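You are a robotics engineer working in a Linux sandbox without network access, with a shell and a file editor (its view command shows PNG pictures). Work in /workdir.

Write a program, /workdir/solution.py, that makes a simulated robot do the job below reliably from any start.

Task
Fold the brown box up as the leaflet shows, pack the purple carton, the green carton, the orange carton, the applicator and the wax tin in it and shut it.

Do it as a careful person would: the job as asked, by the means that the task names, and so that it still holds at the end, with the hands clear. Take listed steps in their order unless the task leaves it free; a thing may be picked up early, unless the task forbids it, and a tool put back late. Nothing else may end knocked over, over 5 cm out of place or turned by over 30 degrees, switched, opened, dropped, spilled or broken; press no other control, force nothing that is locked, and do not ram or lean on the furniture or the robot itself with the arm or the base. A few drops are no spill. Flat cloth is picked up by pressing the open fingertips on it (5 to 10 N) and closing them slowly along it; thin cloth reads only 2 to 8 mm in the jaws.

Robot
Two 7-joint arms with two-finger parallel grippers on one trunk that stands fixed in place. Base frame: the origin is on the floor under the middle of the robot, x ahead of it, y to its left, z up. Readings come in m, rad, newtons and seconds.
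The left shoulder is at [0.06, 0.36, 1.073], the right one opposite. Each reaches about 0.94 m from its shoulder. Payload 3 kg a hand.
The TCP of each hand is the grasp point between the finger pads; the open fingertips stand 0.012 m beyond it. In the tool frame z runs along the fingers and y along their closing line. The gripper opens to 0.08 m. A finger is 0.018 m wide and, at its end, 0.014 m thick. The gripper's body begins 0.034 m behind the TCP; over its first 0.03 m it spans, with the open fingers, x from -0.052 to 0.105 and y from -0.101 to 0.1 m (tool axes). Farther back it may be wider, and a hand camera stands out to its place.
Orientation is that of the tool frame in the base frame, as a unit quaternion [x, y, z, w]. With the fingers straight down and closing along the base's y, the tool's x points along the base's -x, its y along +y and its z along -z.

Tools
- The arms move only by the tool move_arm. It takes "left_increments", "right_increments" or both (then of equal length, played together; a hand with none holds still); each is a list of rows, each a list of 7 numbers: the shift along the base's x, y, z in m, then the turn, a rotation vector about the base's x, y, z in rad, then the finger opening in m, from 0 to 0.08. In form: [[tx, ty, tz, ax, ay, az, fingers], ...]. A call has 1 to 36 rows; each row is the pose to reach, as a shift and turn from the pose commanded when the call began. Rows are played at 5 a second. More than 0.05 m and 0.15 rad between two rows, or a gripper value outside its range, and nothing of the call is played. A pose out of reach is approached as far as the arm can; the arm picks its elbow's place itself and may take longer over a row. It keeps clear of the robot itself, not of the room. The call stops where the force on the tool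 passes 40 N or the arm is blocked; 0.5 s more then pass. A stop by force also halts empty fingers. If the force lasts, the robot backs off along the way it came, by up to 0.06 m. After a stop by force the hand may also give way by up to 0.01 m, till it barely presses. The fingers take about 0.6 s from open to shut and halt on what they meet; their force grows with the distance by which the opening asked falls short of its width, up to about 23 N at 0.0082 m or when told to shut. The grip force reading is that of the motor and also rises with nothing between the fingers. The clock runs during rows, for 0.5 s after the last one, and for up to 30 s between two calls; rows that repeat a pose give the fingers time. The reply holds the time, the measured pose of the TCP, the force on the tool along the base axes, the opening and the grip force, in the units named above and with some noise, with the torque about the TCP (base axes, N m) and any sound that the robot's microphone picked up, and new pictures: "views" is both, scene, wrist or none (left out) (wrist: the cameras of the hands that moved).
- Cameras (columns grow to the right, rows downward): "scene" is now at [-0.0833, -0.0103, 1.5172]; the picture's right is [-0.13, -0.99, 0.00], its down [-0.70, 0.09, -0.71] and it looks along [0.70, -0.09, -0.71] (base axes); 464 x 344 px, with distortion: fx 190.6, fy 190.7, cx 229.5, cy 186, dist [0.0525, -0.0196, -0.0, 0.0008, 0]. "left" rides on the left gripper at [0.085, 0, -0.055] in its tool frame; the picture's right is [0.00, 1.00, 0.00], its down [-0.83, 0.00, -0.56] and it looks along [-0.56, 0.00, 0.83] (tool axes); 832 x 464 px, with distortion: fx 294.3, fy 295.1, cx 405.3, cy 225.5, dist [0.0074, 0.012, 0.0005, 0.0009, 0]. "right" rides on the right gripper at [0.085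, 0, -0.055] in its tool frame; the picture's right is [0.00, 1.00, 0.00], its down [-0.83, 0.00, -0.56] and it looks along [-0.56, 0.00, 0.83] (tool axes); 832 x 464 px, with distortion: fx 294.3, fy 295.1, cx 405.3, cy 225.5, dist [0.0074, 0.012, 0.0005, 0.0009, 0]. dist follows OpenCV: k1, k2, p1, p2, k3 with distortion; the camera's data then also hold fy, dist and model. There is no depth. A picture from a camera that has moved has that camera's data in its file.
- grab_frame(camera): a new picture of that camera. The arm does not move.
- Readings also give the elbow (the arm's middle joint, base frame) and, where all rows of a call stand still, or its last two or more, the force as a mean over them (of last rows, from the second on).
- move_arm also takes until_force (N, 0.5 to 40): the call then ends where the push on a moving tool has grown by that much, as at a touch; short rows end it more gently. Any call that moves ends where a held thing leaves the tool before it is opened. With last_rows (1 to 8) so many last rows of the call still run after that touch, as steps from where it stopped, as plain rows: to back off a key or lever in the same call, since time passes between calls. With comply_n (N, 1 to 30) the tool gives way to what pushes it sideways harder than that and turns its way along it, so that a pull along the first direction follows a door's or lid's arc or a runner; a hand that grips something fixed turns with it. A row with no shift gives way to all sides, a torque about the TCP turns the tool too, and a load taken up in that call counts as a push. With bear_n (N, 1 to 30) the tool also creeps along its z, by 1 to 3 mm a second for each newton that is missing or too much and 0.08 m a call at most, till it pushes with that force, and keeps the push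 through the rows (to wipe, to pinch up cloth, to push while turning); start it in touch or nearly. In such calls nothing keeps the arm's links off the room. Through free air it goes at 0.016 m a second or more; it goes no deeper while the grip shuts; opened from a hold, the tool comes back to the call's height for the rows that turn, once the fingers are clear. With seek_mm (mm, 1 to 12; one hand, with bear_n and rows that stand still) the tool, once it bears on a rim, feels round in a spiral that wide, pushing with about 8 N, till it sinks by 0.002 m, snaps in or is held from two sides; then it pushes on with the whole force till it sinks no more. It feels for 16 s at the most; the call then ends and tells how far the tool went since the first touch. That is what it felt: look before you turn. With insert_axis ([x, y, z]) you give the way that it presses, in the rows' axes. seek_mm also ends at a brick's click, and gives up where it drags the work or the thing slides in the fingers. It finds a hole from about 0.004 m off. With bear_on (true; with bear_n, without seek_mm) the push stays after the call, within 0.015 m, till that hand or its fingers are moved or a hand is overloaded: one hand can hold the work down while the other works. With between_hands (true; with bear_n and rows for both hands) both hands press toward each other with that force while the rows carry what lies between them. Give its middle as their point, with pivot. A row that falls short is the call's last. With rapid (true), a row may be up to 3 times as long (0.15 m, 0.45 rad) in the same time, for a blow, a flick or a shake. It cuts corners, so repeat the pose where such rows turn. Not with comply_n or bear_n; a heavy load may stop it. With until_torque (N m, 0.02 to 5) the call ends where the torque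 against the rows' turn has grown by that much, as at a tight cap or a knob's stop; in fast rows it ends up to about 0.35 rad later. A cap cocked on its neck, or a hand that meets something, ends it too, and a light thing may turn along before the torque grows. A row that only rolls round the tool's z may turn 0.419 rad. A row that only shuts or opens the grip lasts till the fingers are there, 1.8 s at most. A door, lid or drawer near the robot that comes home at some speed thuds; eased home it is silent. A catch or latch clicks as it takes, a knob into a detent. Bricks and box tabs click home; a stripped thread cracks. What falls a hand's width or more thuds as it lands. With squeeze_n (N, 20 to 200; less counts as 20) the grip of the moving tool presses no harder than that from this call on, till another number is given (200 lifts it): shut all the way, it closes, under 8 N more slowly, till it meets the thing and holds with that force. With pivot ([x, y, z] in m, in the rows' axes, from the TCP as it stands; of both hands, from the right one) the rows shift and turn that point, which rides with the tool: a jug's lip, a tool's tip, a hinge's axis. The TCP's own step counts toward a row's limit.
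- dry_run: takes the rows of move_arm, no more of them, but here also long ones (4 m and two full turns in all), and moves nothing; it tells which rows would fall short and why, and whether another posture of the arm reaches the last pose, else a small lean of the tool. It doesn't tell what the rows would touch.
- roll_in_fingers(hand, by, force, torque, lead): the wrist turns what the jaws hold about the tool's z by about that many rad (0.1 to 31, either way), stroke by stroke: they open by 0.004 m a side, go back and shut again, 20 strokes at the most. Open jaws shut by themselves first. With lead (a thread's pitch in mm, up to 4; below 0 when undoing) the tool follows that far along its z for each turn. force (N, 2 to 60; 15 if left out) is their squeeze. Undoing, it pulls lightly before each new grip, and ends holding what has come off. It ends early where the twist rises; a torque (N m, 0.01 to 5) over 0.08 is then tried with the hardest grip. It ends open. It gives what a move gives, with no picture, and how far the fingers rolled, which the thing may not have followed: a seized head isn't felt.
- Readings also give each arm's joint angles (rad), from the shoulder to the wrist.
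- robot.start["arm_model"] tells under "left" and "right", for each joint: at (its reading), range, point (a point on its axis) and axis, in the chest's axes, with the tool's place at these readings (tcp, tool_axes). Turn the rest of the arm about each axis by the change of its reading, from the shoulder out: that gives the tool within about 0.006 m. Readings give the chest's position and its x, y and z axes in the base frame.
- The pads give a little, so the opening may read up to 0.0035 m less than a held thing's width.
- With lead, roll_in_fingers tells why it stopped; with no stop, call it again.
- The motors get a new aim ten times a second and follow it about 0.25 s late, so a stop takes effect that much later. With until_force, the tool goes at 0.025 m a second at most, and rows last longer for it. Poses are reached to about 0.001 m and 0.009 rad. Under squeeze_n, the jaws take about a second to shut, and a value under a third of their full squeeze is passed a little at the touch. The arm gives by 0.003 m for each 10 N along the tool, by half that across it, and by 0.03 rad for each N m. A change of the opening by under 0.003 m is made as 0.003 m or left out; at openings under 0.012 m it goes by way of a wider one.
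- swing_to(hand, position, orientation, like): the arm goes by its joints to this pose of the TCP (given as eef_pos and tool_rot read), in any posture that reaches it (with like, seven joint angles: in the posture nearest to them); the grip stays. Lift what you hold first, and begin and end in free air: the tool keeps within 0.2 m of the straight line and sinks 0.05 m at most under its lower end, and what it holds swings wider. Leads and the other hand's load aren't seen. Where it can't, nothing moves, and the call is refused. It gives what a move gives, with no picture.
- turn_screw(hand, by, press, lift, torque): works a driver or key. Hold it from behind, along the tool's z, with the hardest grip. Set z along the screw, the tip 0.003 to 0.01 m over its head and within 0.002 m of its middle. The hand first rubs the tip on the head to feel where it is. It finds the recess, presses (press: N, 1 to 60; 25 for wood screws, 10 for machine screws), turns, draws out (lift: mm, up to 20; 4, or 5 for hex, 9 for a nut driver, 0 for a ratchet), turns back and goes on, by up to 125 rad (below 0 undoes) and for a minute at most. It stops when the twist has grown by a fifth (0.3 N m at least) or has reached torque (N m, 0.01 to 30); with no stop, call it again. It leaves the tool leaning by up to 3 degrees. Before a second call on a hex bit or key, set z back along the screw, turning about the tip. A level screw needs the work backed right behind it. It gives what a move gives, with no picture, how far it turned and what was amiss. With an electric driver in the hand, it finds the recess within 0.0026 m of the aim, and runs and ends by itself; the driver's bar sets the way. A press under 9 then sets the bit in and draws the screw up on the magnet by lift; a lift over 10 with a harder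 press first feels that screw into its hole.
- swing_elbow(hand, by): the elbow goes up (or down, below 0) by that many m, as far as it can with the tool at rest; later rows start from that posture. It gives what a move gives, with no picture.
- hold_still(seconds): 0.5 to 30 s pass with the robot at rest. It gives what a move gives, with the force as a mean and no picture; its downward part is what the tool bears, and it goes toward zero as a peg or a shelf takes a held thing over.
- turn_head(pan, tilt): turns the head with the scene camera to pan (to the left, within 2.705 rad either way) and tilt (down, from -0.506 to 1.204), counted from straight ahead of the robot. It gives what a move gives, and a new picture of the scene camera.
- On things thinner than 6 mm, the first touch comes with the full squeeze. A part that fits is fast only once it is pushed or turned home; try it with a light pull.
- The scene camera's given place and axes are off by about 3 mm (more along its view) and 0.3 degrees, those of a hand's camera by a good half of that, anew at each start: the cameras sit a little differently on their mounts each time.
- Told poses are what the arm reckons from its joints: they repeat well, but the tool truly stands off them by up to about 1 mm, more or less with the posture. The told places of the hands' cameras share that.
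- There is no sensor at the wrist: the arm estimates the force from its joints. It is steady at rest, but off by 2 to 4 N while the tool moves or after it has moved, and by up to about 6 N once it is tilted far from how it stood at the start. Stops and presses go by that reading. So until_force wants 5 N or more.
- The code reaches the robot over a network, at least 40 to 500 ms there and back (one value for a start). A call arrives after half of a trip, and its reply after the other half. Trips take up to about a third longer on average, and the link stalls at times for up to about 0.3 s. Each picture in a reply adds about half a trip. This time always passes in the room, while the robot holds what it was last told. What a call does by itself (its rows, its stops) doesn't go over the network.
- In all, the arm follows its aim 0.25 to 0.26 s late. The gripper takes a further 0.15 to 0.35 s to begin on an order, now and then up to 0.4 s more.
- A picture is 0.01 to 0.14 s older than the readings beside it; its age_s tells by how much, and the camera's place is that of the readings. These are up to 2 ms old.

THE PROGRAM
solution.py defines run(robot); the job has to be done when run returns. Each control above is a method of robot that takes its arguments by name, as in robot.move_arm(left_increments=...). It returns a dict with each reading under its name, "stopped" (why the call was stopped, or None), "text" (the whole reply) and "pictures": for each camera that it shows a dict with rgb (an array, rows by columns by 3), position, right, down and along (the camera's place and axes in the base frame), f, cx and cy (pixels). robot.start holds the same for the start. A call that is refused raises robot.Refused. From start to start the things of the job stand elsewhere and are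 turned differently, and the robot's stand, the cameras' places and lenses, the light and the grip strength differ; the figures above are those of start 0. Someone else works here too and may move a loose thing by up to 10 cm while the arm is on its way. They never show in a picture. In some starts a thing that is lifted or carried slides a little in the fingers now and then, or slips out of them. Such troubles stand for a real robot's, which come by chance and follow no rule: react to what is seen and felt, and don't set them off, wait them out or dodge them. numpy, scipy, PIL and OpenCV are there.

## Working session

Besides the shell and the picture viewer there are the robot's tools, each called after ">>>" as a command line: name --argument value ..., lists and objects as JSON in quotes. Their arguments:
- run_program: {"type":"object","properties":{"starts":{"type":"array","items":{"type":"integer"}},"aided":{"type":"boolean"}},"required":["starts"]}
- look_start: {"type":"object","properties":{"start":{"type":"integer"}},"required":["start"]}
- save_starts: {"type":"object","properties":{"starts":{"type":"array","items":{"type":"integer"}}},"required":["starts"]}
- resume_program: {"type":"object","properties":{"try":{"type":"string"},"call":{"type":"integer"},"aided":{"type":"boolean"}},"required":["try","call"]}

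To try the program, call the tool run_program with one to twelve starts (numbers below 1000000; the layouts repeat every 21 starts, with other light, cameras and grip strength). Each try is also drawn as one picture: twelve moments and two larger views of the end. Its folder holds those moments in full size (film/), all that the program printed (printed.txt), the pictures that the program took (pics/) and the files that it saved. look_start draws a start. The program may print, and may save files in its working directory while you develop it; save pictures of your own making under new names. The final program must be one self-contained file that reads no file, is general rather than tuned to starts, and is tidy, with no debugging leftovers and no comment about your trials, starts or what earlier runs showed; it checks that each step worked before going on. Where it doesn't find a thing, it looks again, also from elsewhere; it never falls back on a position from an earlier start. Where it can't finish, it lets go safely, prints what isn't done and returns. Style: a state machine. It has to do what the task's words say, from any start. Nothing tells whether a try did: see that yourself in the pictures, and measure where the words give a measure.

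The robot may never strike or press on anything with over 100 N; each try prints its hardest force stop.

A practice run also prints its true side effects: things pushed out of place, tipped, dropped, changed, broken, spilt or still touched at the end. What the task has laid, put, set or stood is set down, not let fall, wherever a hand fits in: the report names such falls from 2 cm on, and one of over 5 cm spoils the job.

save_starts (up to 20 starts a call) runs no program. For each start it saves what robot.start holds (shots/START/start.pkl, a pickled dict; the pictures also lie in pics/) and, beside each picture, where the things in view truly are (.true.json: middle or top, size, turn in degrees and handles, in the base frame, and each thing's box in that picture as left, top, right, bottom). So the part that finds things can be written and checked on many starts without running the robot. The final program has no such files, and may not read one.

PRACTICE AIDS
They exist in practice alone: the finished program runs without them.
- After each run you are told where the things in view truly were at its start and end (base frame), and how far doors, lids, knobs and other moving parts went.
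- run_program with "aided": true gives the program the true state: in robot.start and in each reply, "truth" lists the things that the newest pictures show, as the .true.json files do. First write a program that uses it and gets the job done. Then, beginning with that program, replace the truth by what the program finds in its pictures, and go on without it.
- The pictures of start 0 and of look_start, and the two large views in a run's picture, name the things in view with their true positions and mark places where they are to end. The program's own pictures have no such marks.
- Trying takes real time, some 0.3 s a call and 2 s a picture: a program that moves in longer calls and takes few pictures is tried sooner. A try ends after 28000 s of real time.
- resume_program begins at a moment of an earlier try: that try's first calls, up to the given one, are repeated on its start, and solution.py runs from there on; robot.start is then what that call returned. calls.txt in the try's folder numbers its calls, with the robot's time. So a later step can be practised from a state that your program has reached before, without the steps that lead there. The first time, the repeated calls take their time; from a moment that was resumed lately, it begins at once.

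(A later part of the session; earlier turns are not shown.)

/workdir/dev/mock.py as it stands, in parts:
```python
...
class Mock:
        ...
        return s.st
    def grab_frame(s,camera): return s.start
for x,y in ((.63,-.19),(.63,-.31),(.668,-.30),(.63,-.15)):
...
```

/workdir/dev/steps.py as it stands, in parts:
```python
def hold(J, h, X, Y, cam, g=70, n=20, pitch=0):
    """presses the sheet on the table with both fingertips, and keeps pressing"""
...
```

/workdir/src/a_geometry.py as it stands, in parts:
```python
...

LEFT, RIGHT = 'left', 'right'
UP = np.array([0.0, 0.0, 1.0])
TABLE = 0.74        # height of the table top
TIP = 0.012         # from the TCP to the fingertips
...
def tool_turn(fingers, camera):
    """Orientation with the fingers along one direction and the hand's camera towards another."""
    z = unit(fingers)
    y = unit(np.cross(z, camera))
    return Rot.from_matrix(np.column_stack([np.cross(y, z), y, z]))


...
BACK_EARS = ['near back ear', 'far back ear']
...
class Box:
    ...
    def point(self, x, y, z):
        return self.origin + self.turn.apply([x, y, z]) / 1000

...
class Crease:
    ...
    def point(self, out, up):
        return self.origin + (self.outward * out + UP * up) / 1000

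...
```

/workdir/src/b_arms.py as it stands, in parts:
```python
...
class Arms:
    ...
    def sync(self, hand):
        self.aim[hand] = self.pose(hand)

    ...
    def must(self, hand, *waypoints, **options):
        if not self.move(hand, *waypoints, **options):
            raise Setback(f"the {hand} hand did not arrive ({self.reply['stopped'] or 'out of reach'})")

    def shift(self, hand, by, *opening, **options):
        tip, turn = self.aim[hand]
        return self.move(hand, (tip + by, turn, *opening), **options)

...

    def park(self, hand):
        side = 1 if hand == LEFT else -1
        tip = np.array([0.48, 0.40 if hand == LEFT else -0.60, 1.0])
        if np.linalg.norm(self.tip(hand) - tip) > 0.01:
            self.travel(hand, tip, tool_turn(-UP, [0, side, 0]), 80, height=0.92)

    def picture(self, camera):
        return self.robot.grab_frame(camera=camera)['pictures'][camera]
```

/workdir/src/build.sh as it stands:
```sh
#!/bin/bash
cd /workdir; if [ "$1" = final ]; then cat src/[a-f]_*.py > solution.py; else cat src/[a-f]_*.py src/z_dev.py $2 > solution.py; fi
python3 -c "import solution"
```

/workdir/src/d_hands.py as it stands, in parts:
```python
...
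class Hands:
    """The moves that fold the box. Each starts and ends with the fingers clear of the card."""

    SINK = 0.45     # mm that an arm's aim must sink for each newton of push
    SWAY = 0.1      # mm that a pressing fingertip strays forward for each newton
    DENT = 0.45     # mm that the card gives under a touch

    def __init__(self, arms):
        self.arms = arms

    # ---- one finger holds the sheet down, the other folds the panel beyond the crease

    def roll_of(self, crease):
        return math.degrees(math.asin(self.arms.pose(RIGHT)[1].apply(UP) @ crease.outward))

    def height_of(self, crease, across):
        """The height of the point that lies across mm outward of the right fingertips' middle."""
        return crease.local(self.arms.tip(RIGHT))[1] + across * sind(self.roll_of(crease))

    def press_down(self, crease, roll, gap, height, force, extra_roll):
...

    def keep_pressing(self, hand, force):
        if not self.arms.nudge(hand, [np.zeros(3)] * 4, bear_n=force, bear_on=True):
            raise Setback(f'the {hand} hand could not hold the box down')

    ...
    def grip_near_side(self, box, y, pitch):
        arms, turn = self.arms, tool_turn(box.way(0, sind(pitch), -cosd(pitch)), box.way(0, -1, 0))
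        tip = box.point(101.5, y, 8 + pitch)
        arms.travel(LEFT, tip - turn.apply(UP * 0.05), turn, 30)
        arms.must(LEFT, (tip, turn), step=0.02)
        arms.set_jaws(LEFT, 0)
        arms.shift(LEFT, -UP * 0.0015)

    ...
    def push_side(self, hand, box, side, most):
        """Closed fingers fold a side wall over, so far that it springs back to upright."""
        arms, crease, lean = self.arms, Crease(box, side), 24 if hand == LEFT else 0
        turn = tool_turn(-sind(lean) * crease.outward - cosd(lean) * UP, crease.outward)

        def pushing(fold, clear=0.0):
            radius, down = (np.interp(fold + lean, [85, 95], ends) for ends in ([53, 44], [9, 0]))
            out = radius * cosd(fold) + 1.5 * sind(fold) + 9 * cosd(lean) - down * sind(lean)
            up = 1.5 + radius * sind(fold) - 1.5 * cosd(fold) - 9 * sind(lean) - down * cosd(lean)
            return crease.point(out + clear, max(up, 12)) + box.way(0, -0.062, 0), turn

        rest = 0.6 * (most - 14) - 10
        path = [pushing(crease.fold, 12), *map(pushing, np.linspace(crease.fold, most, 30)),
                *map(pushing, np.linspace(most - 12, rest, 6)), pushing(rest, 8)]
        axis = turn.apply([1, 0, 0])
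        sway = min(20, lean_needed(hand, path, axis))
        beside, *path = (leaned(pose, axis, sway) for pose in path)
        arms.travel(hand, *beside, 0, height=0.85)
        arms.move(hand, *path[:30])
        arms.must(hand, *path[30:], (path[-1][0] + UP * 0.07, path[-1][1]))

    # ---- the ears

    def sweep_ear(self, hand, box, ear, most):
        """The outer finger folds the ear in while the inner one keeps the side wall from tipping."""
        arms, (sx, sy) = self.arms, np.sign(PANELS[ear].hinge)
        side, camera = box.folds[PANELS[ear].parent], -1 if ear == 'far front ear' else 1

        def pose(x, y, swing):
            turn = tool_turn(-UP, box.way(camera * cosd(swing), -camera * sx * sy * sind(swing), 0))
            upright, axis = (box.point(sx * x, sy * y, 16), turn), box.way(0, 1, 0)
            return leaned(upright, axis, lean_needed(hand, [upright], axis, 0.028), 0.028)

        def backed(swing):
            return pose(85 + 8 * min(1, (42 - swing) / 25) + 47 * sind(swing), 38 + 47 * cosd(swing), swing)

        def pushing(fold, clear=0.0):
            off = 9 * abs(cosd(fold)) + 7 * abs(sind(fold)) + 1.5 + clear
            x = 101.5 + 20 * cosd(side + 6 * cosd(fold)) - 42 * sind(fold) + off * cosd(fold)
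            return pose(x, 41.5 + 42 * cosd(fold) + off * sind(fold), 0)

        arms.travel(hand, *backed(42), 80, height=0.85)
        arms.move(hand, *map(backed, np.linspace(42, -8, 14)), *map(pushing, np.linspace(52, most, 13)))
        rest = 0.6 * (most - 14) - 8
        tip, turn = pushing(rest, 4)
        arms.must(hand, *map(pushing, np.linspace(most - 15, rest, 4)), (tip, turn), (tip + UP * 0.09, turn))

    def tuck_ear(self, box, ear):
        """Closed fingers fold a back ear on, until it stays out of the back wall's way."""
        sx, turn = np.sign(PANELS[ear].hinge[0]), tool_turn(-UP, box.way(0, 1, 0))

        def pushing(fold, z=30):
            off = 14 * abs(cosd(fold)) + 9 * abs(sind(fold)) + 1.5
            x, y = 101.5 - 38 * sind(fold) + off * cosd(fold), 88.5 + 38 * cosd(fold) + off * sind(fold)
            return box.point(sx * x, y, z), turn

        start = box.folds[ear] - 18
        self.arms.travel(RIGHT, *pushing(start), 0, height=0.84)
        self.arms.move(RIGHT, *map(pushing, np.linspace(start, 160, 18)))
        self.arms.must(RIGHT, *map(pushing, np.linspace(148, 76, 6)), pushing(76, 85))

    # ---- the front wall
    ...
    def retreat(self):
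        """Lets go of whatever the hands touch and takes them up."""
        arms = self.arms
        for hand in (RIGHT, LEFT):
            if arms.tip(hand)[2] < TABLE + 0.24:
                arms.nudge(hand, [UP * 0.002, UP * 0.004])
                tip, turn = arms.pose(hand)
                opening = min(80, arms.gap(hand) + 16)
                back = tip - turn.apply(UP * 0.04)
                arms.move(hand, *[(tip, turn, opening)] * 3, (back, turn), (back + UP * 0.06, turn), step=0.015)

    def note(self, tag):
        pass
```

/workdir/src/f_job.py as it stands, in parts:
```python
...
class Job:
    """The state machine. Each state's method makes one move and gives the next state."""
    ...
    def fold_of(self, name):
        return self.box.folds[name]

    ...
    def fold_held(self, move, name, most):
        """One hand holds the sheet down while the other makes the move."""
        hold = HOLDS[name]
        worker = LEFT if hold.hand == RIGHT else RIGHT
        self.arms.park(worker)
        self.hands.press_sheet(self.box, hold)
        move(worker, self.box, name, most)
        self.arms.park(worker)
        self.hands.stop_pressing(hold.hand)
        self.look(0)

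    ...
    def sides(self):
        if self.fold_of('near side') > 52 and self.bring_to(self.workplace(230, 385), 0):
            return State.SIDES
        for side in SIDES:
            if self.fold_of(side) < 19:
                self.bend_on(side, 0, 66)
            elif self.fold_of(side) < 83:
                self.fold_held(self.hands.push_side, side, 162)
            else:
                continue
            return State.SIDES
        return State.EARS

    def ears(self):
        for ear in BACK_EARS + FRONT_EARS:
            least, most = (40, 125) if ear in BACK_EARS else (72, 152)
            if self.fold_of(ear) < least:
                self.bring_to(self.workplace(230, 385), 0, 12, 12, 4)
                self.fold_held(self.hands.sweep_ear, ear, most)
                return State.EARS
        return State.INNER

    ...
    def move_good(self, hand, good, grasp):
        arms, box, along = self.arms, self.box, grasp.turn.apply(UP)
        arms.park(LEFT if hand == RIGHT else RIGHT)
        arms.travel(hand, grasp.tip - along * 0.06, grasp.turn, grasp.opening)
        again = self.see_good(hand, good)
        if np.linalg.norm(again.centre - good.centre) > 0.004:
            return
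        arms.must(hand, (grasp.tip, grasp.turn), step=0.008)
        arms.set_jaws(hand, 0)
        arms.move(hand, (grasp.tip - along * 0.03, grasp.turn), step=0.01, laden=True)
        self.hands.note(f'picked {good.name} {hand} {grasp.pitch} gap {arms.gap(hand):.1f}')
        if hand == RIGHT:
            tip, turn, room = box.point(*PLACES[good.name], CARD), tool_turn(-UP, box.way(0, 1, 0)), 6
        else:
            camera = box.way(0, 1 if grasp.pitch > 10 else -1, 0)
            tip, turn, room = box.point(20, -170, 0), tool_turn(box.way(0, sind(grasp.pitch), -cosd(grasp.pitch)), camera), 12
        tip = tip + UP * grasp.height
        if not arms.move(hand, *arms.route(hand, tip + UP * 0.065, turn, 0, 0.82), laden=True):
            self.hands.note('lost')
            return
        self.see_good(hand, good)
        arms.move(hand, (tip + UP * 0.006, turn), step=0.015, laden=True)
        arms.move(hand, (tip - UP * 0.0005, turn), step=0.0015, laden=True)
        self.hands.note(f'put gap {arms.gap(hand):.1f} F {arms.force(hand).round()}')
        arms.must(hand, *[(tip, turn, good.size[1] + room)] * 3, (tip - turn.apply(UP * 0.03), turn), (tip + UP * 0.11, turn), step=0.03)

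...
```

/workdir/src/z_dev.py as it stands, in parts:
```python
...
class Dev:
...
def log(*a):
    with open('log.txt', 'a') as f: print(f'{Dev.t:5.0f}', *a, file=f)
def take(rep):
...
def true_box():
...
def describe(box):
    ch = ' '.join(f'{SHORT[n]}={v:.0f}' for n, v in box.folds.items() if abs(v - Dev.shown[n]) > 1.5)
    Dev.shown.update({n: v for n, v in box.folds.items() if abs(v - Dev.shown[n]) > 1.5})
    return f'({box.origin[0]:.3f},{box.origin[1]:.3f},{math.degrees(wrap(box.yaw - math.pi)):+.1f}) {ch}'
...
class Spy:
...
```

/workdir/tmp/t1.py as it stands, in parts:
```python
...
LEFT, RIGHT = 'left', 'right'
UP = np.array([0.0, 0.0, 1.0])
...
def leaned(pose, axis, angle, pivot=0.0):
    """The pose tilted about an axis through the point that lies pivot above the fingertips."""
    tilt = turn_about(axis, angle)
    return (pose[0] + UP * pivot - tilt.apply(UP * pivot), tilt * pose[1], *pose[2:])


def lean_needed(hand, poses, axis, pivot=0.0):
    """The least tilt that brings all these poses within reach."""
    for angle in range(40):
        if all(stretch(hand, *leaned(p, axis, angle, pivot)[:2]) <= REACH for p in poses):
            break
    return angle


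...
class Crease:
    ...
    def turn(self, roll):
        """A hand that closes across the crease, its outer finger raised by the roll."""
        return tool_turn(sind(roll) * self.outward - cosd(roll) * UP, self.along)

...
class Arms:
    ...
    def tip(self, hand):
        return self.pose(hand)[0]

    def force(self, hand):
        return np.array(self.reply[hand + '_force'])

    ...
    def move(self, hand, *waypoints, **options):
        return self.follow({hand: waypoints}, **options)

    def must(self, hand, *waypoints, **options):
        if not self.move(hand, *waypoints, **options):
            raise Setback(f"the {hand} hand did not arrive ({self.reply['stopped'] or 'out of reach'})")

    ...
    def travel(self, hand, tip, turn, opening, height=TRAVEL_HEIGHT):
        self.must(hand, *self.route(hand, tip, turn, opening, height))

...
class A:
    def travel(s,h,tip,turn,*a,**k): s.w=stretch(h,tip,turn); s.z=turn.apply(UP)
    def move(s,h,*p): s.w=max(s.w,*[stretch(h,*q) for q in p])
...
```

>>> run_program --starts '[0,5]' --aided true

```text
start 0: the program ran to its end; ended at 163 s after 69 calls; force stops 0; side effects: none; picture: runs/069_start0/film.png
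truly, at the start (base frame, m): brown box middle [0.702, -0.223, 0.741], turned 176.0 degrees; purple carton middle [0.873, 0.088, 0.757], turned 68.0 degrees; brown box inside top [0.702, -0.224, 0.743], turned 176.0 degrees; green carton middle [0.813, 0.113, 0.753], turned 68.0 degrees; orange carton middle [0.753, 0.137, 0.754], turned 68.0 degrees; applicator middle [0.699, 0.16, 0.755], turned 68.0 degrees; wax tin middle [0.639, 0.184, 0.754], turned 68.0 degrees; brown box right side middle [0.574, -0.214, 0.741], turned to 0.0 degrees (shut 90.0, open 0.0); brown box right front ear middle [0.583, -0.096, 0.741], turned to -0.0 degrees (shut 90.0, open 0.0); brown box right back ear middle [0.566, -0.331, 0.741], turned to 0.0 degrees (shut 90.0, open 0.0); brown box front wall middle [0.711, -0.105, 0.741], turned to -0.0 degrees (shut 90.0, open 0.0); brown box back wall middle [0.694, -0.341, 0.741], turned to -0.0 degrees (shut 90.0, open 0.0); blue goods tray middle [0.757, 0.136, 0.744], turned 68.0 degrees; brown box wall top middle [0.713, -0.075, 0.741], turned to -0.0 degrees (shut 90.0, open 0.0); brown box right lid wing middle [0.568, -0.448, 0.741], turned to 0.0 degrees (shut 90.0, open 0.0); brown box inner wall middle [0.715, -0.046, 0.741], turned to -0.0 degrees (shut 90.0, open 0.0)
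truly, at the end (base frame, m): brown box middle [0.745, -0.235, 0.742], turned 171.0 degrees; purple carton middle [0.873, 0.088, 0.757], turned 68.0 degrees; brown box inside top [0.745, -0.237, 0.743], turned 171.0 degrees; green carton middle [0.813, 0.113, 0.753], turned 68.0 degrees; orange carton middle [0.753, 0.137, 0.754], turned 68.0 degrees; applicator middle [0.699, 0.16, 0.755], turned 68.0 degrees; wax tin middle [0.639, 0.184, 0.754], turned 68.0 degrees; brown box right side middle [0.639, -0.219, 0.767], turned to 76.9 degrees (shut 90.0, open 0.0); brown box back wall middle [0.727, -0.352, 0.742], turned to -0.0 degrees (shut 90.0, open 0.0); brown box left side middle [0.872, -0.255, 0.742], turned to 0.0 degrees (shut 90.0, open 0.0); brown box right front ear middle [0.657, -0.102, 0.767], turned to -0.0 degrees (shut 90.0, open 0.0); brown box front wall middle [0.763, -0.118, 0.742], turned to 0.0 degrees (shut 90.0, open 0.0); brown box right back ear middle [0.621, -0.335, 0.767], turned to -0.0 degrees (shut 90.0, open 0.0); brown box left back ear middle [0.854, -0.371, 0.742], turned to 0.0 degrees (shut 90.0, open 0.0); brown box wall top middle [0.768, -0.089, 0.742], turned to -0.0 degrees (shut 90.0, open 0.0); brown box left front ear middle [0.89, -0.138, 0.742], turned to 0.0 degrees (shut 90.0, open 0.0)
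truly, parts that move: brown box right side turns from 90 (shut) to 0 (open) degrees: 0 at the start, 0 to 133.7 on the way, 76.9 at the end; brown box right front ear turns from 90 (shut) to 0 (open) degrees: -0 at the start, -0 to 0.1 on the way, -0 at the end; brown box right back ear turns from 90 (shut) to 0 (open) degrees: 0 at the start, 0 to 0.1 on the way, -0 at the end; brown box front wall turns from 90 (shut) to 0 (open) degrees: -0 at the start, -0 to 0.1 on the way, 0 at the end; brown box back wall turns from 90 (shut) to 0 (open) degrees: -0 at the start, -0 to 0.1 on the way, -0 at the end; brown box wall top turns from 90 (shut) to 0 (open) degrees: -0 at the start, -0 to -0 on the way, -0 at the end; brown box right lid wing turns from 90 (shut) to 0 (open) degrees: 0 at the start, 0 to 0.1 on the way, 0.1 at the end; brown box inner wall turns from 90 (shut) to 0 (open) degrees: -0 at the start, -0 to -0 on the way, -0 at the end
FAILED Setback('the left hand did not arrive (out of reach)')

start 5: the program ran to its end; ended at 207 s after 95 calls; force stops 2, the hardest at 40 N; side effects: none; picture: runs/069_start5/film.png
truly, at the start (base frame, m): brown box middle [0.728, -0.324, 0.741], turned 170.0 degrees; purple carton middle [0.627, -0.011, 0.757], turned -76.0 degrees; brown box inside top [0.728, -0.326, 0.743], turned 170.0 degrees; green carton middle [0.69, 0.005, 0.753], turned -76.0 degrees; orange carton middle [0.752, 0.021, 0.754], turned -76.0 degrees; applicator middle [0.809, 0.035, 0.755], turned -76.0 degrees; wax tin middle [0.872, 0.051, 0.754], turned -76.0 degrees; brown box right side middle [0.602, -0.302, 0.741], turned to 0.0 degrees (shut 90.0, open 0.0); blue goods tray middle [0.748,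 0.02, 0.744], turned -76.0 degrees; brown box right front ear middle [0.622, -0.187, 0.741], turned to -0.0 degrees (shut 90.0, open 0.0); brown box right back ear middle [0.582, -0.418, 0.741], turned to 0.0 degrees (shut 90.0, open 0.0); brown box front wall middle [0.748, -0.207, 0.741], turned to -0.0 degrees (shut 90.0, open 0.0); brown box wall top middle [0.753, -0.178, 0.741], turned to -0.0 degrees (shut 90.0, open 0.0); brown box inner wall middle [0.758, -0.149, 0.741], turned to -0.0 degrees (shut 90.0, open 0.0); brown box back wall middle [0.708, -0.44, 0.741], turned to -0.0 degrees (shut 90.0, open 0.0); brown box right lid wing middle [0.573, -0.536, 0.741], turned to 0.0 degrees (shut 90.0, open 0.0)
truly, at the end (base frame, m): brown box middle [0.661, -0.313, 0.742], turned 176.0 degrees; purple carton middle [0.627, -0.011, 0.757], turned -76.0 degrees; brown box inside top [0.661, -0.315, 0.743], turned 176.0 degrees; green carton middle [0.69, 0.005, 0.753], turned -76.0 degrees; orange carton middle [0.752, 0.021, 0.754], turned -76.0 degrees; applicator middle [0.809, 0.035, 0.755], turned -76.0 degrees; brown box right side middle [0.552, -0.305, 0.767], turned to 73.3 degrees (shut 90.0, open 0.0); brown box back wall middle [0.652, -0.431, 0.742], turned to -0.0 degrees (shut 90.0, open 0.0); brown box left side middle [0.789, -0.323, 0.742], turned to 0.3 degrees (shut 90.0, open 0.0); brown box right front ear middle [0.559, -0.188, 0.766], turned to -4.5 degrees (shut 90.0, open 0.0); brown box front wall middle [0.67, -0.195, 0.742], turned to 0.1 degrees (shut 90.0, open 0.0); brown box right back ear middle [0.541, -0.422, 0.766], turned to -4.5 degrees (shut 90.0, open 0.0); brown box left back ear middle [0.779, -0.44, 0.742], turned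 to 0.1 degrees (shut 90.0, open 0.0); brown box wall top middle [0.672, -0.166, 0.742], turned to -0.1 degrees (shut 90.0, open 0.0); brown box left front ear middle [0.798, -0.206, 0.742], turned to 0.5 degrees (shut 90.0, open 0.0); brown box inner wall middle [0.675, -0.136, 0.742], turned to -0.0 degrees (shut 90.0, open 0.0)
truly, parts that move: brown box right side turns from 90 (shut) to 0 (open) degrees: 0 at the start, 0 to 136.7 on the way, 73.3 at the end; brown box right front ear turns from 90 (shut) to 0 (open) degrees: -0 at the start, -5 to -0 on the way, -4.5 at the end; brown box right back ear turns from 90 (shut) to 0 (open) degrees: 0 at the start, -5 to 0.1 on the way, -4.5 at the end; brown box front wall turns from 90 (shut) to 0 (open) degrees: -0 at the start, -0 to 0.6 on the way, 0.1 at the end; brown box wall top turns from 90 (shut) to 0 (open) degrees: -0 at the start, -0.1 to -0 on the way, -0.1 at the end; brown box inner wall turns from 90 (shut) to 0 (open) degrees: -0 at the start, -0 to -0 on the way, -0 at the end; brown box back wall turns from 90 (shut) to 0 (open) degrees: -0 at the start, -0 to 0.1 on the way, -0 at the end; brown box right lid wing turns from 90 (shut) to 0 (open) degrees: 0 at the start, 0 to 0.1 on the way, 0.1 at the end
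FAILED Setback('the left hand did not arrive (out of reach)')
```

```bash
cd /workdir; for s in 0 5; do grep -v "^  File\|^    [a-z]" runs/069_start$s/log.txt | cut -c1-230; done
```

```text
    2    box (0.702,-0.223,-4.1) 
   36    box (0.702,-0.223,-4.1) 
   36 room edge 0.516 tray [0.584 0.02 ] [0.93  0.258] towel [ 0.588 -0.898] [ 0.798 -0.676]
   36 pry fold 0 w 53 call 17
   48    level table 0.88 roll -2.04 high 0.19 F 18 e 32
   53    end roll 32.6 inset 11.5 gap 46.2 grip 0 F 1,16
   63    box (0.708,-0.224,-4.6) 
   63 pry fold 0 w 53 call 30
   80    level table 1.02 roll -1.70 high 0.30 F 19 e 38
   89    end roll 33.0 inset 13.2 gap 46.7 grip 0 F 0,19
  100    box (0.715,-0.225,-4.9) RS=5
  100 bend 66 fold 5 w 53 call 45
  119    end roll 32.1 inset 39.6 gap 67.5 grip 3 F 2,24
  129    box (0.720,-0.225,-5.3) RS=27
  143 push_side left near side 162 call 61
  153    short left [ 0.657 -0.157  0.753] by 0.022 0.01 stretch 0.652 F [-3. -0.  1.] ['fold_held', 'g', 'push_side', 'move'] [0.522, 1.026, 0.29, 1.356, -0.913, 0.59, 1.262]
  154    short left [ 0.598 -0.151  0.851] by 0.093 0.01 stretch 0.593 F [-3. -0.  1.] ['g', 'push_side', 'must', 'move'] [0.522, 1.026, 0.29, 1.356, -0.913, 0.59, 1.262]
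  154    lost SETBACK the left hand did not arrive (out of reach)
  163    short left [0.48 0.4  1.  ] by 0.583 1.53 stretch 0.364 F [ 1. -0.  0.] ['park', 'travel', 'must', 'move'] [0.45, 0.754, 0.401, 1.51, -0.824, 0.724, 1.194]
  163 e exception, another exception occurred:

Traceback (most recent call last):
<run_path>.Setback: the left hand did not arrive (out of reach)

    2    box (0.728,-0.324,-9.7) 
   33    box (0.728,-0.324,-9.7) 
   33 room edge 0.522 tray [ 0.578 -0.078] [0.92  0.128] towel [ 0.59  -0.882] [ 0.802 -0.674]
   33 pry fold 0 w 53 call 17
   44    level table 0.71 roll -1.94 high 0.20 F 15 e 54
   48    STOP stopped in row 6 (right hand): the force on the tool passed its limit at 40
   48    end roll 7.3 inset 16.4 gap 59.8 grip 0 F 1,4
   57    box (0.733,-0.325,-10.2) 
   57 pry fold 0 w 53 call 30
   71    level table 0.84 roll -1.63 high 0.01 F 20 e 59
   81    end roll 33.3 inset 12.6 gap 49.1 grip 2 F 4,22
   90    box (0.738,-0.325,-10.6) RS=16
   90 bend 66 fold 16 w 53 call 45
  103    end roll 31.4 inset 38.8 gap 63.4 grip 0 F 3,20
  112    box (0.748,-0.328,-11.2) RS=32
  124 push_side left near side 162 call 60
  135    STOP stopped in row 30 (right hand): the force on the tool passed its limit at 4
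  138    short left [ 0.635 -0.242  0.851] by 0.007 0.01 stretch 0.650 F [ 0.  0. -2.] ['g', 'push_side', 'must', 'move'] [0.719, 0.958, 0.113, 1.363, -0.01, 0.297, 0.497]
  138    lost SETBACK the left hand did not arrive (out of reach)
  158    box (0.758,-0.332,-13.7) RS=73 RFE=-5 RBE=-4
  158 carry call 72
  177    box (0.632,-0.308,+0.1) 
  190 push_side left near side 162 call 87
  198    short left [ 0.564 -0.246  0.753] by 0.035 0.01 stretch 0.663 F [-1. -1.  0.] ['fold_held', 'g', 'push_side', 'move'] [0.775, 1.009, 0.232, 1.325, -0.834, 0.723, 1.491]
  199    short left [ 0.505 -0.246  0.851] by 0.081 0.01 stretch 0.618 F [-1.  0.  1.] ['g', 'push_side', 'must', 'move'] [0.777, 1.011, 0.232, 1.323, -0.834, 0.724, 1.491]
  199    lost SETBACK the left hand did not arrive (out of reach)
  207    short left [0.48 0.4  1.  ] by 0.654 1.61 stretch 0.364 F [ 0. -1. -2.] ['park', 'travel', 'must', 'move'] [0.728, 0.754, 0.326, 1.438, -0.759, 0.871, 1.417]
  207 e exception, another exception occurred:

Traceback (most recent call last):
<run_path>.Setback: the left hand did not arrive (out of reach)
```

```bash
cd /workdir; python3 - <<'E'
p='src/d_hands.py'; s=open(p).read()
a=s.index("        rest = 0.6 * (most - 14) - 10\n"); b=s.index("    # ---- the ears")
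s=s[:a]+'''        folds = np.linspace(crease.fold, most, 30)
        path, axis = [pushing(crease.fold, 12), *map(pushing, folds)], turn.apply([1, 0, 0])
        sway = np.clip(lean_needed(hand, path, axis), 17, 20) if hand == LEFT else 0
        beside, *path = (leaned(pose, axis, sway) for pose in path)
        arms.travel(hand, *beside, 0, height=0.85)
        arms.move(hand, *path)
        self.note(f'pushed {arms.force(hand).round()}')
        if self.WAIT: arms.reply = arms.robot.hold_still(seconds=self.WAIT)
        self.note(f'waited {arms.force(hand).round()}')
        reached = folds[np.argmin([np.linalg.norm(arms.tip(hand) - tip) for tip, _ in path])]
        back = [leaned(pushing(fold), axis, sway) for fold in np.linspace(reached, 0.6 * reached - 20, 7)[1:]]
        arms.must(hand, *back, (back[-1][0] + crease.outward * 0.008 + UP * 0.02, back[-1][1]))

    WAIT = 0

'''+s[b:]
open(p,'w').write(s)
E
cat > tmp/x1.py <<'E'
def run(robot):
    take(robot.start); job = Dev.job = Job(Spy(robot)); H = job.hands; A = job.arms
    take(robot.grab_frame(camera='scene')); box = true_box(); log(describe(box))
    for w in (0, 0, 3, 10, 30):
        H.WAIT = w; log('wait', w)
        H.push_side(LEFT, box, 'near side', 128)
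        H.note('set'); box = true_box()
    H.WAIT = 0
    for most in (138, 144, 150, 156, 162):
        H.push_side(LEFT, box, 'near side', most)
        H.note('set'); box = true_box()
E
src/build.sh dev tmp/x1.py
```

```text
(no output)
```

>>> resume_program --try "069_start0" --call 61 --aided true

```text
start 0: the program ran to its end; ended at 313 s after 64 calls; force stops 0; side effects: care box is still touched; picture: runs/070_start0/film.png
truly, at the start (base frame, m): brown box middle [0.702, -0.223, 0.741], turned 176.0 degrees; purple carton middle [0.873, 0.088, 0.757], turned 68.0 degrees; brown box inside top [0.702, -0.224, 0.743], turned 176.0 degrees; green carton middle [0.813, 0.113, 0.753], turned 68.0 degrees; orange carton middle [0.753, 0.137, 0.754], turned 68.0 degrees; applicator middle [0.699, 0.16, 0.755], turned 68.0 degrees; wax tin middle [0.639, 0.184, 0.754], turned 68.0 degrees; brown box right side middle [0.574, -0.214, 0.741], turned to 0.0 degrees (shut 90.0, open 0.0); brown box right front ear middle [0.583, -0.096, 0.741], turned to -0.0 degrees (shut 90.0, open 0.0); brown box right back ear middle [0.566, -0.331, 0.741], turned to 0.0 degrees (shut 90.0, open 0.0); brown box front wall middle [0.711, -0.105, 0.741], turned to -0.0 degrees (shut 90.0, open 0.0); brown box back wall middle [0.694, -0.341, 0.741], turned to -0.0 degrees (shut 90.0, open 0.0); blue goods tray middle [0.757, 0.136, 0.744], turned 68.0 degrees; brown box wall top middle [0.713, -0.075, 0.741], turned to -0.0 degrees (shut 90.0, open 0.0); brown box right lid wing middle [0.568, -0.448, 0.741], turned to 0.0 degrees (shut 90.0, open 0.0); brown box inner wall middle [0.715, -0.046, 0.741], turned to -0.0 degrees (shut 90.0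, open 0.0)
truly, at the end (base frame, m): brown box middle [0.725, -0.225, 0.741], turned 173.0 degrees; purple carton middle [0.873, 0.088, 0.757], turned 68.0 degrees; brown box inside top [0.724, -0.227, 0.743], turned 173.0 degrees; green carton middle [0.813, 0.113, 0.753], turned 68.0 degrees; orange carton middle [0.753, 0.137, 0.754], turned 68.0 degrees; applicator middle [0.699, 0.16, 0.755], turned 68.0 degrees; wax tin middle [0.639, 0.184, 0.754], turned 68.0 degrees; brown box right front ear middle [0.631, -0.096, 0.768], turned to -10.8 degrees (shut 90.0, open 0.0); brown box right side middle [0.623, -0.213, 0.768], turned to 87.3 degrees (shut 90.0, open 0.0); brown box left side middle [0.852, -0.241, 0.742], turned to 0.1 degrees (shut 90.0, open 0.0); brown box back wall middle [0.71, -0.343, 0.741], turned to 0.1 degrees (shut 90.0, open 0.0); brown box left back ear middle [0.837, -0.358, 0.742], turned to 0.1 degrees (shut 90.0, open 0.0); brown box front wall middle [0.739, -0.108, 0.742], turned to 0.5 degrees (shut 90.0, open 0.0); brown box left front ear middle [0.866, -0.124, 0.742], turned to 0.0 degrees (shut 90.0, open 0.0); brown box wall top middle [0.743, -0.078, 0.742], turned to -0.1 degrees (shut 90.0, open 0.0); brown box right back ear middle [0.602, -0.328, 0.768], turned to -13.1 degrees (shut 90.0, open 0.0)
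truly, parts that move: brown box right side turns from 90 (shut) to 0 (open) degrees: 0 at the start, 0 to 147.9 on the way, 87.3 at the end; brown box right front ear turns from 90 (shut) to 0 (open) degrees: -0 at the start, -26.1 to 0.1 on the way, -10.8 at the end; brown box right back ear turns from 90 (shut) to 0 (open) degrees: 0 at the start, -31.8 to 0.1 on the way, -13.1 at the end; brown box front wall turns from 90 (shut) to 0 (open) degrees: -0 at the start, -0 to 0.6 on the way, 0.5 at the end; brown box back wall turns from 90 (shut) to 0 (open) degrees: -0 at the start, -0 to 0.1 on the way, 0.1 at the end; brown box wall top turns from 90 (shut) to 0 (open) degrees: -0 at the start, -0.1 to -0 on the way, -0.1 at the end; brown box right lid wing turns from 90 (shut) to 0 (open) degrees: 0 at the start, 0 to 0.1 on the way, 0.1 at the end; brown box inner wall turns from 90 (shut) to 0 (open) degrees: -0 at the start, -0 to -0 on the way, -0 at the end
```

```bash
cd /workdir; cut -c1-200 runs/070_start0/log.txt
```

```text
  143 (0.720,-0.225,-5.3) RS=27
  143 wait 0
  143 push_side left near side 128 call 0
  154    pushed [-4.  1. -1.] (0.721,-0.224,-5.7) RS=128 0 [-1. -0. 18.] [-4.  1. -1.]
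  154    waited [-4.  1. -1.] (0.721,-0.224,-5.7)  0 [-1. -0. 18.] [-4.  1. -1.]
  157    set (0.721,-0.224,-5.7) RS=68 0 [-2. -1. 18.] [1. 1. 0.]
  157 wait 0
  157 push_side left near side 128 call 3
  166    pushed [-3.  1. -0.] (0.721,-0.224,-5.8) RS=130 0 [-1. -0. 18.] [-3.  1. -0.]
  166    waited [-3.  1. -0.] (0.721,-0.224,-5.8)  0 [-1. -0. 18.] [-3.  1. -0.]
  170    set (0.721,-0.224,-5.7) RS=72 0 [-1. -1. 18.] [0. 0. 0.]
  170 wait 3
  170 push_side left near side 128 call 6
  179    pushed [-4.  1. -0.] (0.721,-0.224,-5.8) RS=130 0 [-1. -0. 17.] [-4.  1. -0.]
  183    waited [-3.  1.  0.] (0.721,-0.224,-5.8)  0 [-0. -0. 17.] [-3.  1.  0.]
  185    set (0.721,-0.224,-5.7) RS=77 0 [-0. -0. 17.] [ 1.  1. -2.]
  185 wait 10
  185 push_side left near side 128 call 10
  194    pushed [-3.  0. -2.] (0.721,-0.224,-5.8) RS=131 0 [-1. -0. 18.] [-3.  0. -2.]
  206    waited [-2.  0. -2.] (0.721,-0.224,-5.6)  0 [-0. -0. 17.] [-2.  0. -2.]
  208    set (0.721,-0.224,-5.6) RS=78 0 [ 0. -0. 17.] [ 1.  1. -2.]
  208 wait 30
  208 push_side left near side 128 call 14
  217    pushed [-3.  2. -1.] (0.721,-0.224,-5.6) RS=131 0 [-1. -1. 17.] [-3.  2. -1.]
  248    waited [-2.  2. -0.] (0.722,-0.224,-5.6)  0 [-0. -1. 18.] [-2.  2. -0.]
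  251    set (0.722,-0.224,-5.7) RS=78 0 [ 0. -1. 17.] [-0.  1. -0.]
  251 push_side left near side 138 call 18
  260    pushed [-6.  1.  4.] (0.722,-0.224,-5.6) RS=138 RFE=-6 RBE=-6 0 [ 0.  1. 17.] [-6.  1.  4.]
  260    waited [-6.  1.  4.] (0.722,-0.224,-5.6)  0 [ 0.  1. 17.] [-6.  1.  4.]
  263    set (0.722,-0.224,-5.6) RS=80 RFE=-1 RBE=-1 0 [-2.  0. 19.] [ 1.  0. -1.]
  263 push_side left near side 144 call 21
  272    pushed [-7.  2.  4.] (0.723,-0.225,-6.0) RS=141 RFE=-13 RBE=-13 0 [ 2. -1. 18.] [-7.  2.  4.]
  272    waited [-7.  2.  4.] (0.723,-0.225,-6.0)  0 [ 2. -1. 18.] [-7.  2.  4.]
  275    set (0.723,-0.225,-6.0) RS=82 RFE=-0 RBE=-0 0 [ 2. -1. 18.] [ 1.  1. -1.]
  275 push_side left near side 150 call 24
  285    pushed [-8.  3.  7.] (0.724,-0.225,-6.3) RS=145 RFE=-23 RBE=-23 0 [ 4. -1. 17.] [-8.  3.  7.]
  285    waited [-8.  3.  7.] (0.724,-0.225,-6.3) RFE=-24 RBE=-24 0 [ 4. -1. 17.] [-8.  3.  7.]
  288    set (0.724,-0.225,-6.5) RS=84 RFE=-8 RBE=-8 0 [ 3. -1. 17.] [ 2.  1. -0.]
  288 push_side left near side 156 call 27
  297    pushed [-15.   5.  10.] (0.725,-0.225,-6.7) RS=147 RFE=-26 RBE=-28 0 [ 4. -1. 18.] [-15.   5.  10.]
  297    waited [-15.   5.  10.] (0.725,-0.225,-6.7)  0 [ 4. -1. 18.] [-15.   5.  10.]
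  300    set (0.724,-0.225,-6.7) RS=86 RFE=-10 RBE=-11 0 [ 1. -0. 18.] [ 2.  1. -1.]
  300 push_side left near side 162 call 30
  309    pushed [-18.   8.  17.] (0.725,-0.225,-7.0) RS=148 RFE=-26 RBE=-32 0 [ 6. -1. 18.] [-18.   8.  17.]
  309    waited [-18.   8.  17.] (0.725,-0.225,-7.0)  0 [ 6. -1. 18.] [-18.   8.  17.]
  312    set (0.725,-0.225,-7.0) RS=87 RFE=-11 RBE=-13 0 [ 3. -1. 18.] [2. 0. 0.]
```

```bash
cd /workdir
python3 - <<'E'
p='src/d_hands.py'; s=open(p).read()
s=s.replace('''        arms.move(hand, *path)
        self.note(f'pushed {arms.force(hand).round()}')
        if self.WAIT: arms.reply = arms.robot.hold_still(seconds=self.WAIT)
        self.note(f'waited {arms.force(hand).round()}')
''','''        arms.move(hand, *path)
        arms.wait(self.DWELL)
''').replace('''    WAIT = 0

''','')
s=s.replace('''    DENT = 0.45     # mm that the card gives under a touch

    def __init__(self, arms):
        self.arms = arms
''','''    DENT = 0.45     # mm that the card gives under a touch
    DWELL = 5       # s for which a fold is held; it then keeps 0.6 of its angle

    def __init__(self, arms):
        self.arms = arms
        self.holder = LEFT
''')
s=s.replace('''    def keep_pressing(self, hand, force):
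''','''    def keep_pressing(self, hand, force):
        self.holder = hand
''')
s=s.replace('''        tip = box.point(101.5, y, 8 + pitch)
''','''        tip, self.holder = box.point(101.5, y, 8 + pitch), LEFT
''')
s=s.replace("        for hand in (RIGHT, LEFT):\n            if arms.tip","        for hand in (OTHER[self.holder], self.holder):\n            if arms.tip")
s=s.replace('''        arms.move(hand, *map(backed, np.linspace(42, -8, 14)), *map(pushing, np.linspace(52, most, 13)))
        rest = 0.6 * (most - 14) - 8
''','''        arms.must(hand, *map(backed, np.linspace(42, -8, 14)), *map(pushing, np.linspace(52, most, 13)))
        arms.wait(self.DWELL)
        rest = 0.6 * most - 10
''')
s=s.replace('''        self.arms.move(RIGHT, *map(pushing, np.linspace(start, 160, 18)))
        self.arms.must(RIGHT, *map(pushing, np.linspace(148, 76, 6)), pushing(76, 85))
''','''        self.arms.must(RIGHT, *map(pushing, np.linspace(start, 146, 18)))
        self.arms.wait(self.DWELL)
        self.arms.must(RIGHT, *map(pushing, np.linspace(134, 76, 6)), pushing(76, 85))
''')
open(p,'w').write(s)
p='src/a_geometry.py'; s=open(p).read()
s=s.replace("LEFT, RIGHT = 'left', 'right'\n","LEFT, RIGHT = 'left', 'right'\nOTHER = {LEFT: RIGHT, RIGHT: LEFT}\n")
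open(p,'w').write(s)
p='src/b_arms.py'; s=open(p).read()
a=s.index("    def park(self, hand):"); b=s.index("    def picture(")
s=s[:a]+'''    def park(self, hand):
        """Takes the hand up and out to its own side, clear of the other arm and of the view."""
        aside = np.array([0, 1.0 if hand == LEFT else -1.0, 0])
        place = np.array([0.48, 0.40 if hand == LEFT else -0.60, 1.0])
        for last in (False, True):
            self.sync(hand)
            tip, turn = self.aim[hand]
            if np.linalg.norm(tip - place) < 0.01:
                return
            risen = np.array([*tip[:2], max(tip[2], 0.86)])
            away = risen + 0.3 * (place - risen)
            if not (self.must if last else self.move)(hand, (risen, turn), (away, turn), (place, tool_turn(-UP, aside), 80)):
                self.shift(OTHER[hand], 0.05 * (UP - aside))

    def wait(self, seconds):
        self.reply = self.robot.hold_still(seconds=seconds)

'''+s[b:]
s=s.replace('''or 'out of reach'})")
''','''or 'out of reach'})")
        return True
''')
open(p,'w').write(s)
p='src/f_job.py'; s=open(p).read()
s=s.replace("worker = LEFT if hold.hand == RIGHT else RIGHT","worker = OTHER[hold.hand]")
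s=s.replace("self.fold_of(side) < 83:\n                self.fold_held(self.hands.push_side, side, 162)","self.fold_of(side) < 82:\n                self.fold_held(self.hands.push_side, side, 147)")
s=s.replace("(40, 125) if ear in BACK_EARS else (72, 152)","(40, 105) if ear in BACK_EARS else (72, 138)")
s=s.replace("arms.park(LEFT if hand == RIGHT else RIGHT)","arms.park(OTHER[hand])")
open(p,'w').write(s)
E
sed -i "s/    def grab_frame(s,camera)/    def hold_still(s,seconds): return s.st\n    def grab_frame(s,camera)/" dev/mock.py; python3 dev/mock.py; src/build.sh dev
```

```text
0.63 -0.19 2490 []
0.63 -0.31 2498 ["rfe {'l': 0.712}", "pull {'l': 0.711}", "roll {'l': 0.712}"]
0.668 -0.3 2501 ["pf {'r': 0.706}", "rfe {'l': 0.712}", "pull {'l': 0.711}", "roll {'l': 0.711}"]
0.63 -0.15 2490 ["pf {'r': 0.707}"]
```

>>> run_program --starts '[0,5]' --aided true

```text
start 0: the program ran to its end; ended at 1815 s after 756 calls; force stops 2, the hardest at 40 N; side effects: none; picture: runs/071_start0/film.png
truly, at the start (base frame, m): brown box middle [0.702, -0.223, 0.741], turned 176.0 degrees; purple carton middle [0.873, 0.088, 0.757], turned 68.0 degrees; brown box inside top [0.702, -0.224, 0.743], turned 176.0 degrees; green carton middle [0.813, 0.113, 0.753], turned 68.0 degrees; orange carton middle [0.753, 0.137, 0.754], turned 68.0 degrees; applicator middle [0.699, 0.16, 0.755], turned 68.0 degrees; wax tin middle [0.639, 0.184, 0.754], turned 68.0 degrees; brown box right side middle [0.574, -0.214, 0.741], turned to 0.0 degrees (shut 90.0, open 0.0); brown box right front ear middle [0.583, -0.096, 0.741], turned to -0.0 degrees (shut 90.0, open 0.0); brown box right back ear middle [0.566, -0.331, 0.741], turned to 0.0 degrees (shut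 90.0, open 0.0); brown box front wall middle [0.711, -0.105, 0.741], turned to -0.0 degrees (shut 90.0, open 0.0); brown box back wall middle [0.694, -0.341, 0.741], turned to -0.0 degrees (shut 90.0, open 0.0); blue goods tray middle [0.757, 0.136, 0.744], turned 68.0 degrees; brown box wall top middle [0.713, -0.075, 0.741], turned to -0.0 degrees (shut 90.0, open 0.0); brown box right lid wing middle [0.568, -0.448, 0.741], turned to 0.0 degrees (shut 90.0, open 0.0); brown box inner wall middle [0.715, -0.046, 0.741], turned to -0.0 degrees (shut 90.0, open 0.0)
truly, at the end (base frame, m): brown box middle [0.636, -0.186, 0.741], turned -175.0 degrees; purple carton middle [0.685, -0.148, 0.756], turned -85.0 degrees; green carton middle [0.592, -0.229, 0.752], turned 95.0 degrees; orange carton middle [0.635, -0.155, 0.753], turned 95.0 degrees; applicator middle [0.582, -0.152, 0.754], turned 95.0 degrees; wax tin middle [0.68, -0.223, 0.753], turned 86.0 degrees; teal towel middle [0.698, -0.77, 0.759], its own corners [[0.714, -0.763, 0.741], [0.76, -0.85, 0.741], [0.714, -0.802, 0.791], [0.6, -0.674, 0.741]], 29% lying open; brown box right back ear middle [0.572, -0.281, 0.768], turned to 89.7 degrees (shut 90.0, open 0.0); brown box back wall middle [0.644, -0.277, 0.768], turned to 90.1 degrees (shut 90.0, open 0.0)
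truly, parts that move: brown box right side turns from 90 (shut) to 0 (open) degrees: 0 at the start, 0 to 142 on the way, 89.2 at the end; brown box right front ear turns from 90 (shut) to 0 (open) degrees: -0 at the start, -16.2 to 138 on the way, 89.6 at the end; brown box right back ear turns from 90 (shut) to 0 (open) degrees: 0 at the start, -16.1 to 149 on the way, 89.7 at the end; brown box front wall turns from 90 (shut) to 0 (open) degrees: -0 at the start, -0.1 to 90.5 on the way, 89.5 at the end; brown box back wall turns from 90 (shut) to 0 (open) degrees: -0 at the start, -3.1 to 90.1 on the way, 90.1 at the end; brown box wall top turns from 90 (shut) to 0 (open) degrees: -0 at the start, -0.1 to 134.7 on the way, 89.4 at the end; brown box right lid wing turns from 90 (shut) to 0 (open) degrees: 0 at the start, 0 to 99.2 on the way, 87.9 at the end; brown box inner wall turns from 90 (shut) to 0 (open) degrees: -0 at the start, -2.7 to 108.8 on the way, 89.9 at the end
DONE

start 5: the program ran to its end; ended at 1834 s after 803 calls; force stops 6, the hardest at 46 N; side effects: none; picture: runs/071_start5/film.png
truly, at the start (base frame, m): brown box middle [0.728, -0.324, 0.741], turned 170.0 degrees; purple carton middle [0.627, -0.011, 0.757], turned -76.0 degrees; brown box inside top [0.728, -0.326, 0.743], turned 170.0 degrees; green carton middle [0.69, 0.005, 0.753], turned -76.0 degrees; orange carton middle [0.752, 0.021, 0.754], turned -76.0 degrees; applicator middle [0.809, 0.035, 0.755], turned -76.0 degrees; wax tin middle [0.872, 0.051, 0.754], turned -76.0 degrees; brown box right side middle [0.602, -0.302, 0.741], turned to 0.0 degrees (shut 90.0, open 0.0); blue goods tray middle [0.748, 0.02, 0.744], turned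 -76.0 degrees; brown box right front ear middle [0.622, -0.187, 0.741], turned to -0.0 degrees (shut 90.0, open 0.0); brown box right back ear middle [0.582, -0.418, 0.741], turned to 0.0 degrees (shut 90.0, open 0.0); brown box front wall middle [0.748, -0.207, 0.741], turned to -0.0 degrees (shut 90.0, open 0.0); brown box wall top middle [0.753, -0.178, 0.741], turned to -0.0 degrees (shut 90.0, open 0.0); brown box inner wall middle [0.758, -0.149, 0.741], turned to -0.0 degrees (shut 90.0, open 0.0); brown box back wall middle [0.708, -0.44, 0.741], turned to -0.0 degrees (shut 90.0, open 0.0); brown box right lid wing middle [0.573, -0.536, 0.741], turned to 0.0 degrees (shut 90.0, open 0.0)
truly, at the end (base frame, m): brown box middle [0.657, -0.305, 0.741], turned 179.0 degrees; purple carton middle [0.709, -0.275, 0.756], turned -91.0 degrees; brown box inside top [0.657, -0.306, 0.743], turned 179.0 degrees; green carton middle [0.608, -0.342, 0.752], turned -91.0 degrees; orange carton middle [0.659, -0.275, 0.753], turned -91.0 degrees; applicator middle [0.607, -0.268, 0.754], turned -91.0 degrees; wax tin middle [0.696, -0.345, 0.753], turned -152.0 degrees; brown box right lid wing middle [0.541, -0.537, 0.757], turned to 48.4 degrees (shut 90.0, open 0.0); brown box lid flap middle [0.65, -0.621, 0.764], turned to 93.7 degrees (shut 90.0, open 0.0); brown box lid middle [0.652, -0.536, 0.742], turned to -0.4 degrees (shut 90.0, open 0.0); brown box right back ear middle [0.581, -0.393, 0.77], turned to 87.3 degrees (shut 90.0, open 0.0); brown box back wall middle [0.655, -0.423, 0.742], turned to 0.3 degrees (shut 90.0, open 0.0); teal towel middle [0.698, -0.77, 0.759], its own corners [[0.714, -0.762, 0.741], [0.76, -0.849, 0.741], [0.714, -0.801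, 0.79], [0.591, -0.705, 0.741]], 28% lying open; brown box left lid wing middle [0.762, -0.542, 0.758], turned to 52.3 degrees (shut 90.0, open 0.0); brown box right side middle [0.554, -0.302, 0.768], turned to 86.1 degrees (shut 90.0, open 0.0); brown box left back ear middle [0.73, -0.398, 0.77], turned to 82.2 degrees (shut 90.0, open 0.0)
truly, parts that move: brown box right side turns from 90 (shut) to 0 (open) degrees: 0 at the start, 0 to 143.7 on the way, 86.1 at the end; brown box right front ear turns from 90 (shut) to 0 (open) degrees: -0 at the start, -20.9 to 134.2 on the way, 84.3 at the end; brown box right back ear turns from 90 (shut) to 0 (open) degrees: 0 at the start, -20.8 to 150.2 on the way, 87.3 at the end; brown box front wall turns from 90 (shut) to 0 (open) degrees: -0 at the start, -0.1 to 90.5 on the way, 51.9 at the end; brown box wall top turns from 90 (shut) to 0 (open) degrees: -0 at the start, -0.1 to 133.1 on the way, 53.8 at the end; brown box inner wall turns from 90 (shut) to 0 (open) degrees: -0 at the start, -2.5 to 110.6 on the way, 61 at the end; brown box back wall turns from 90 (shut) to 0 (open) degrees: -0 at the start, -3 to 28.8 on the way, 0.3 at the end; brown box right lid wing turns from 90 (shut) to 0 (open) degrees: 0 at the start, 0 to 98.8 on the way, 48.4 at the end
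DONE
```

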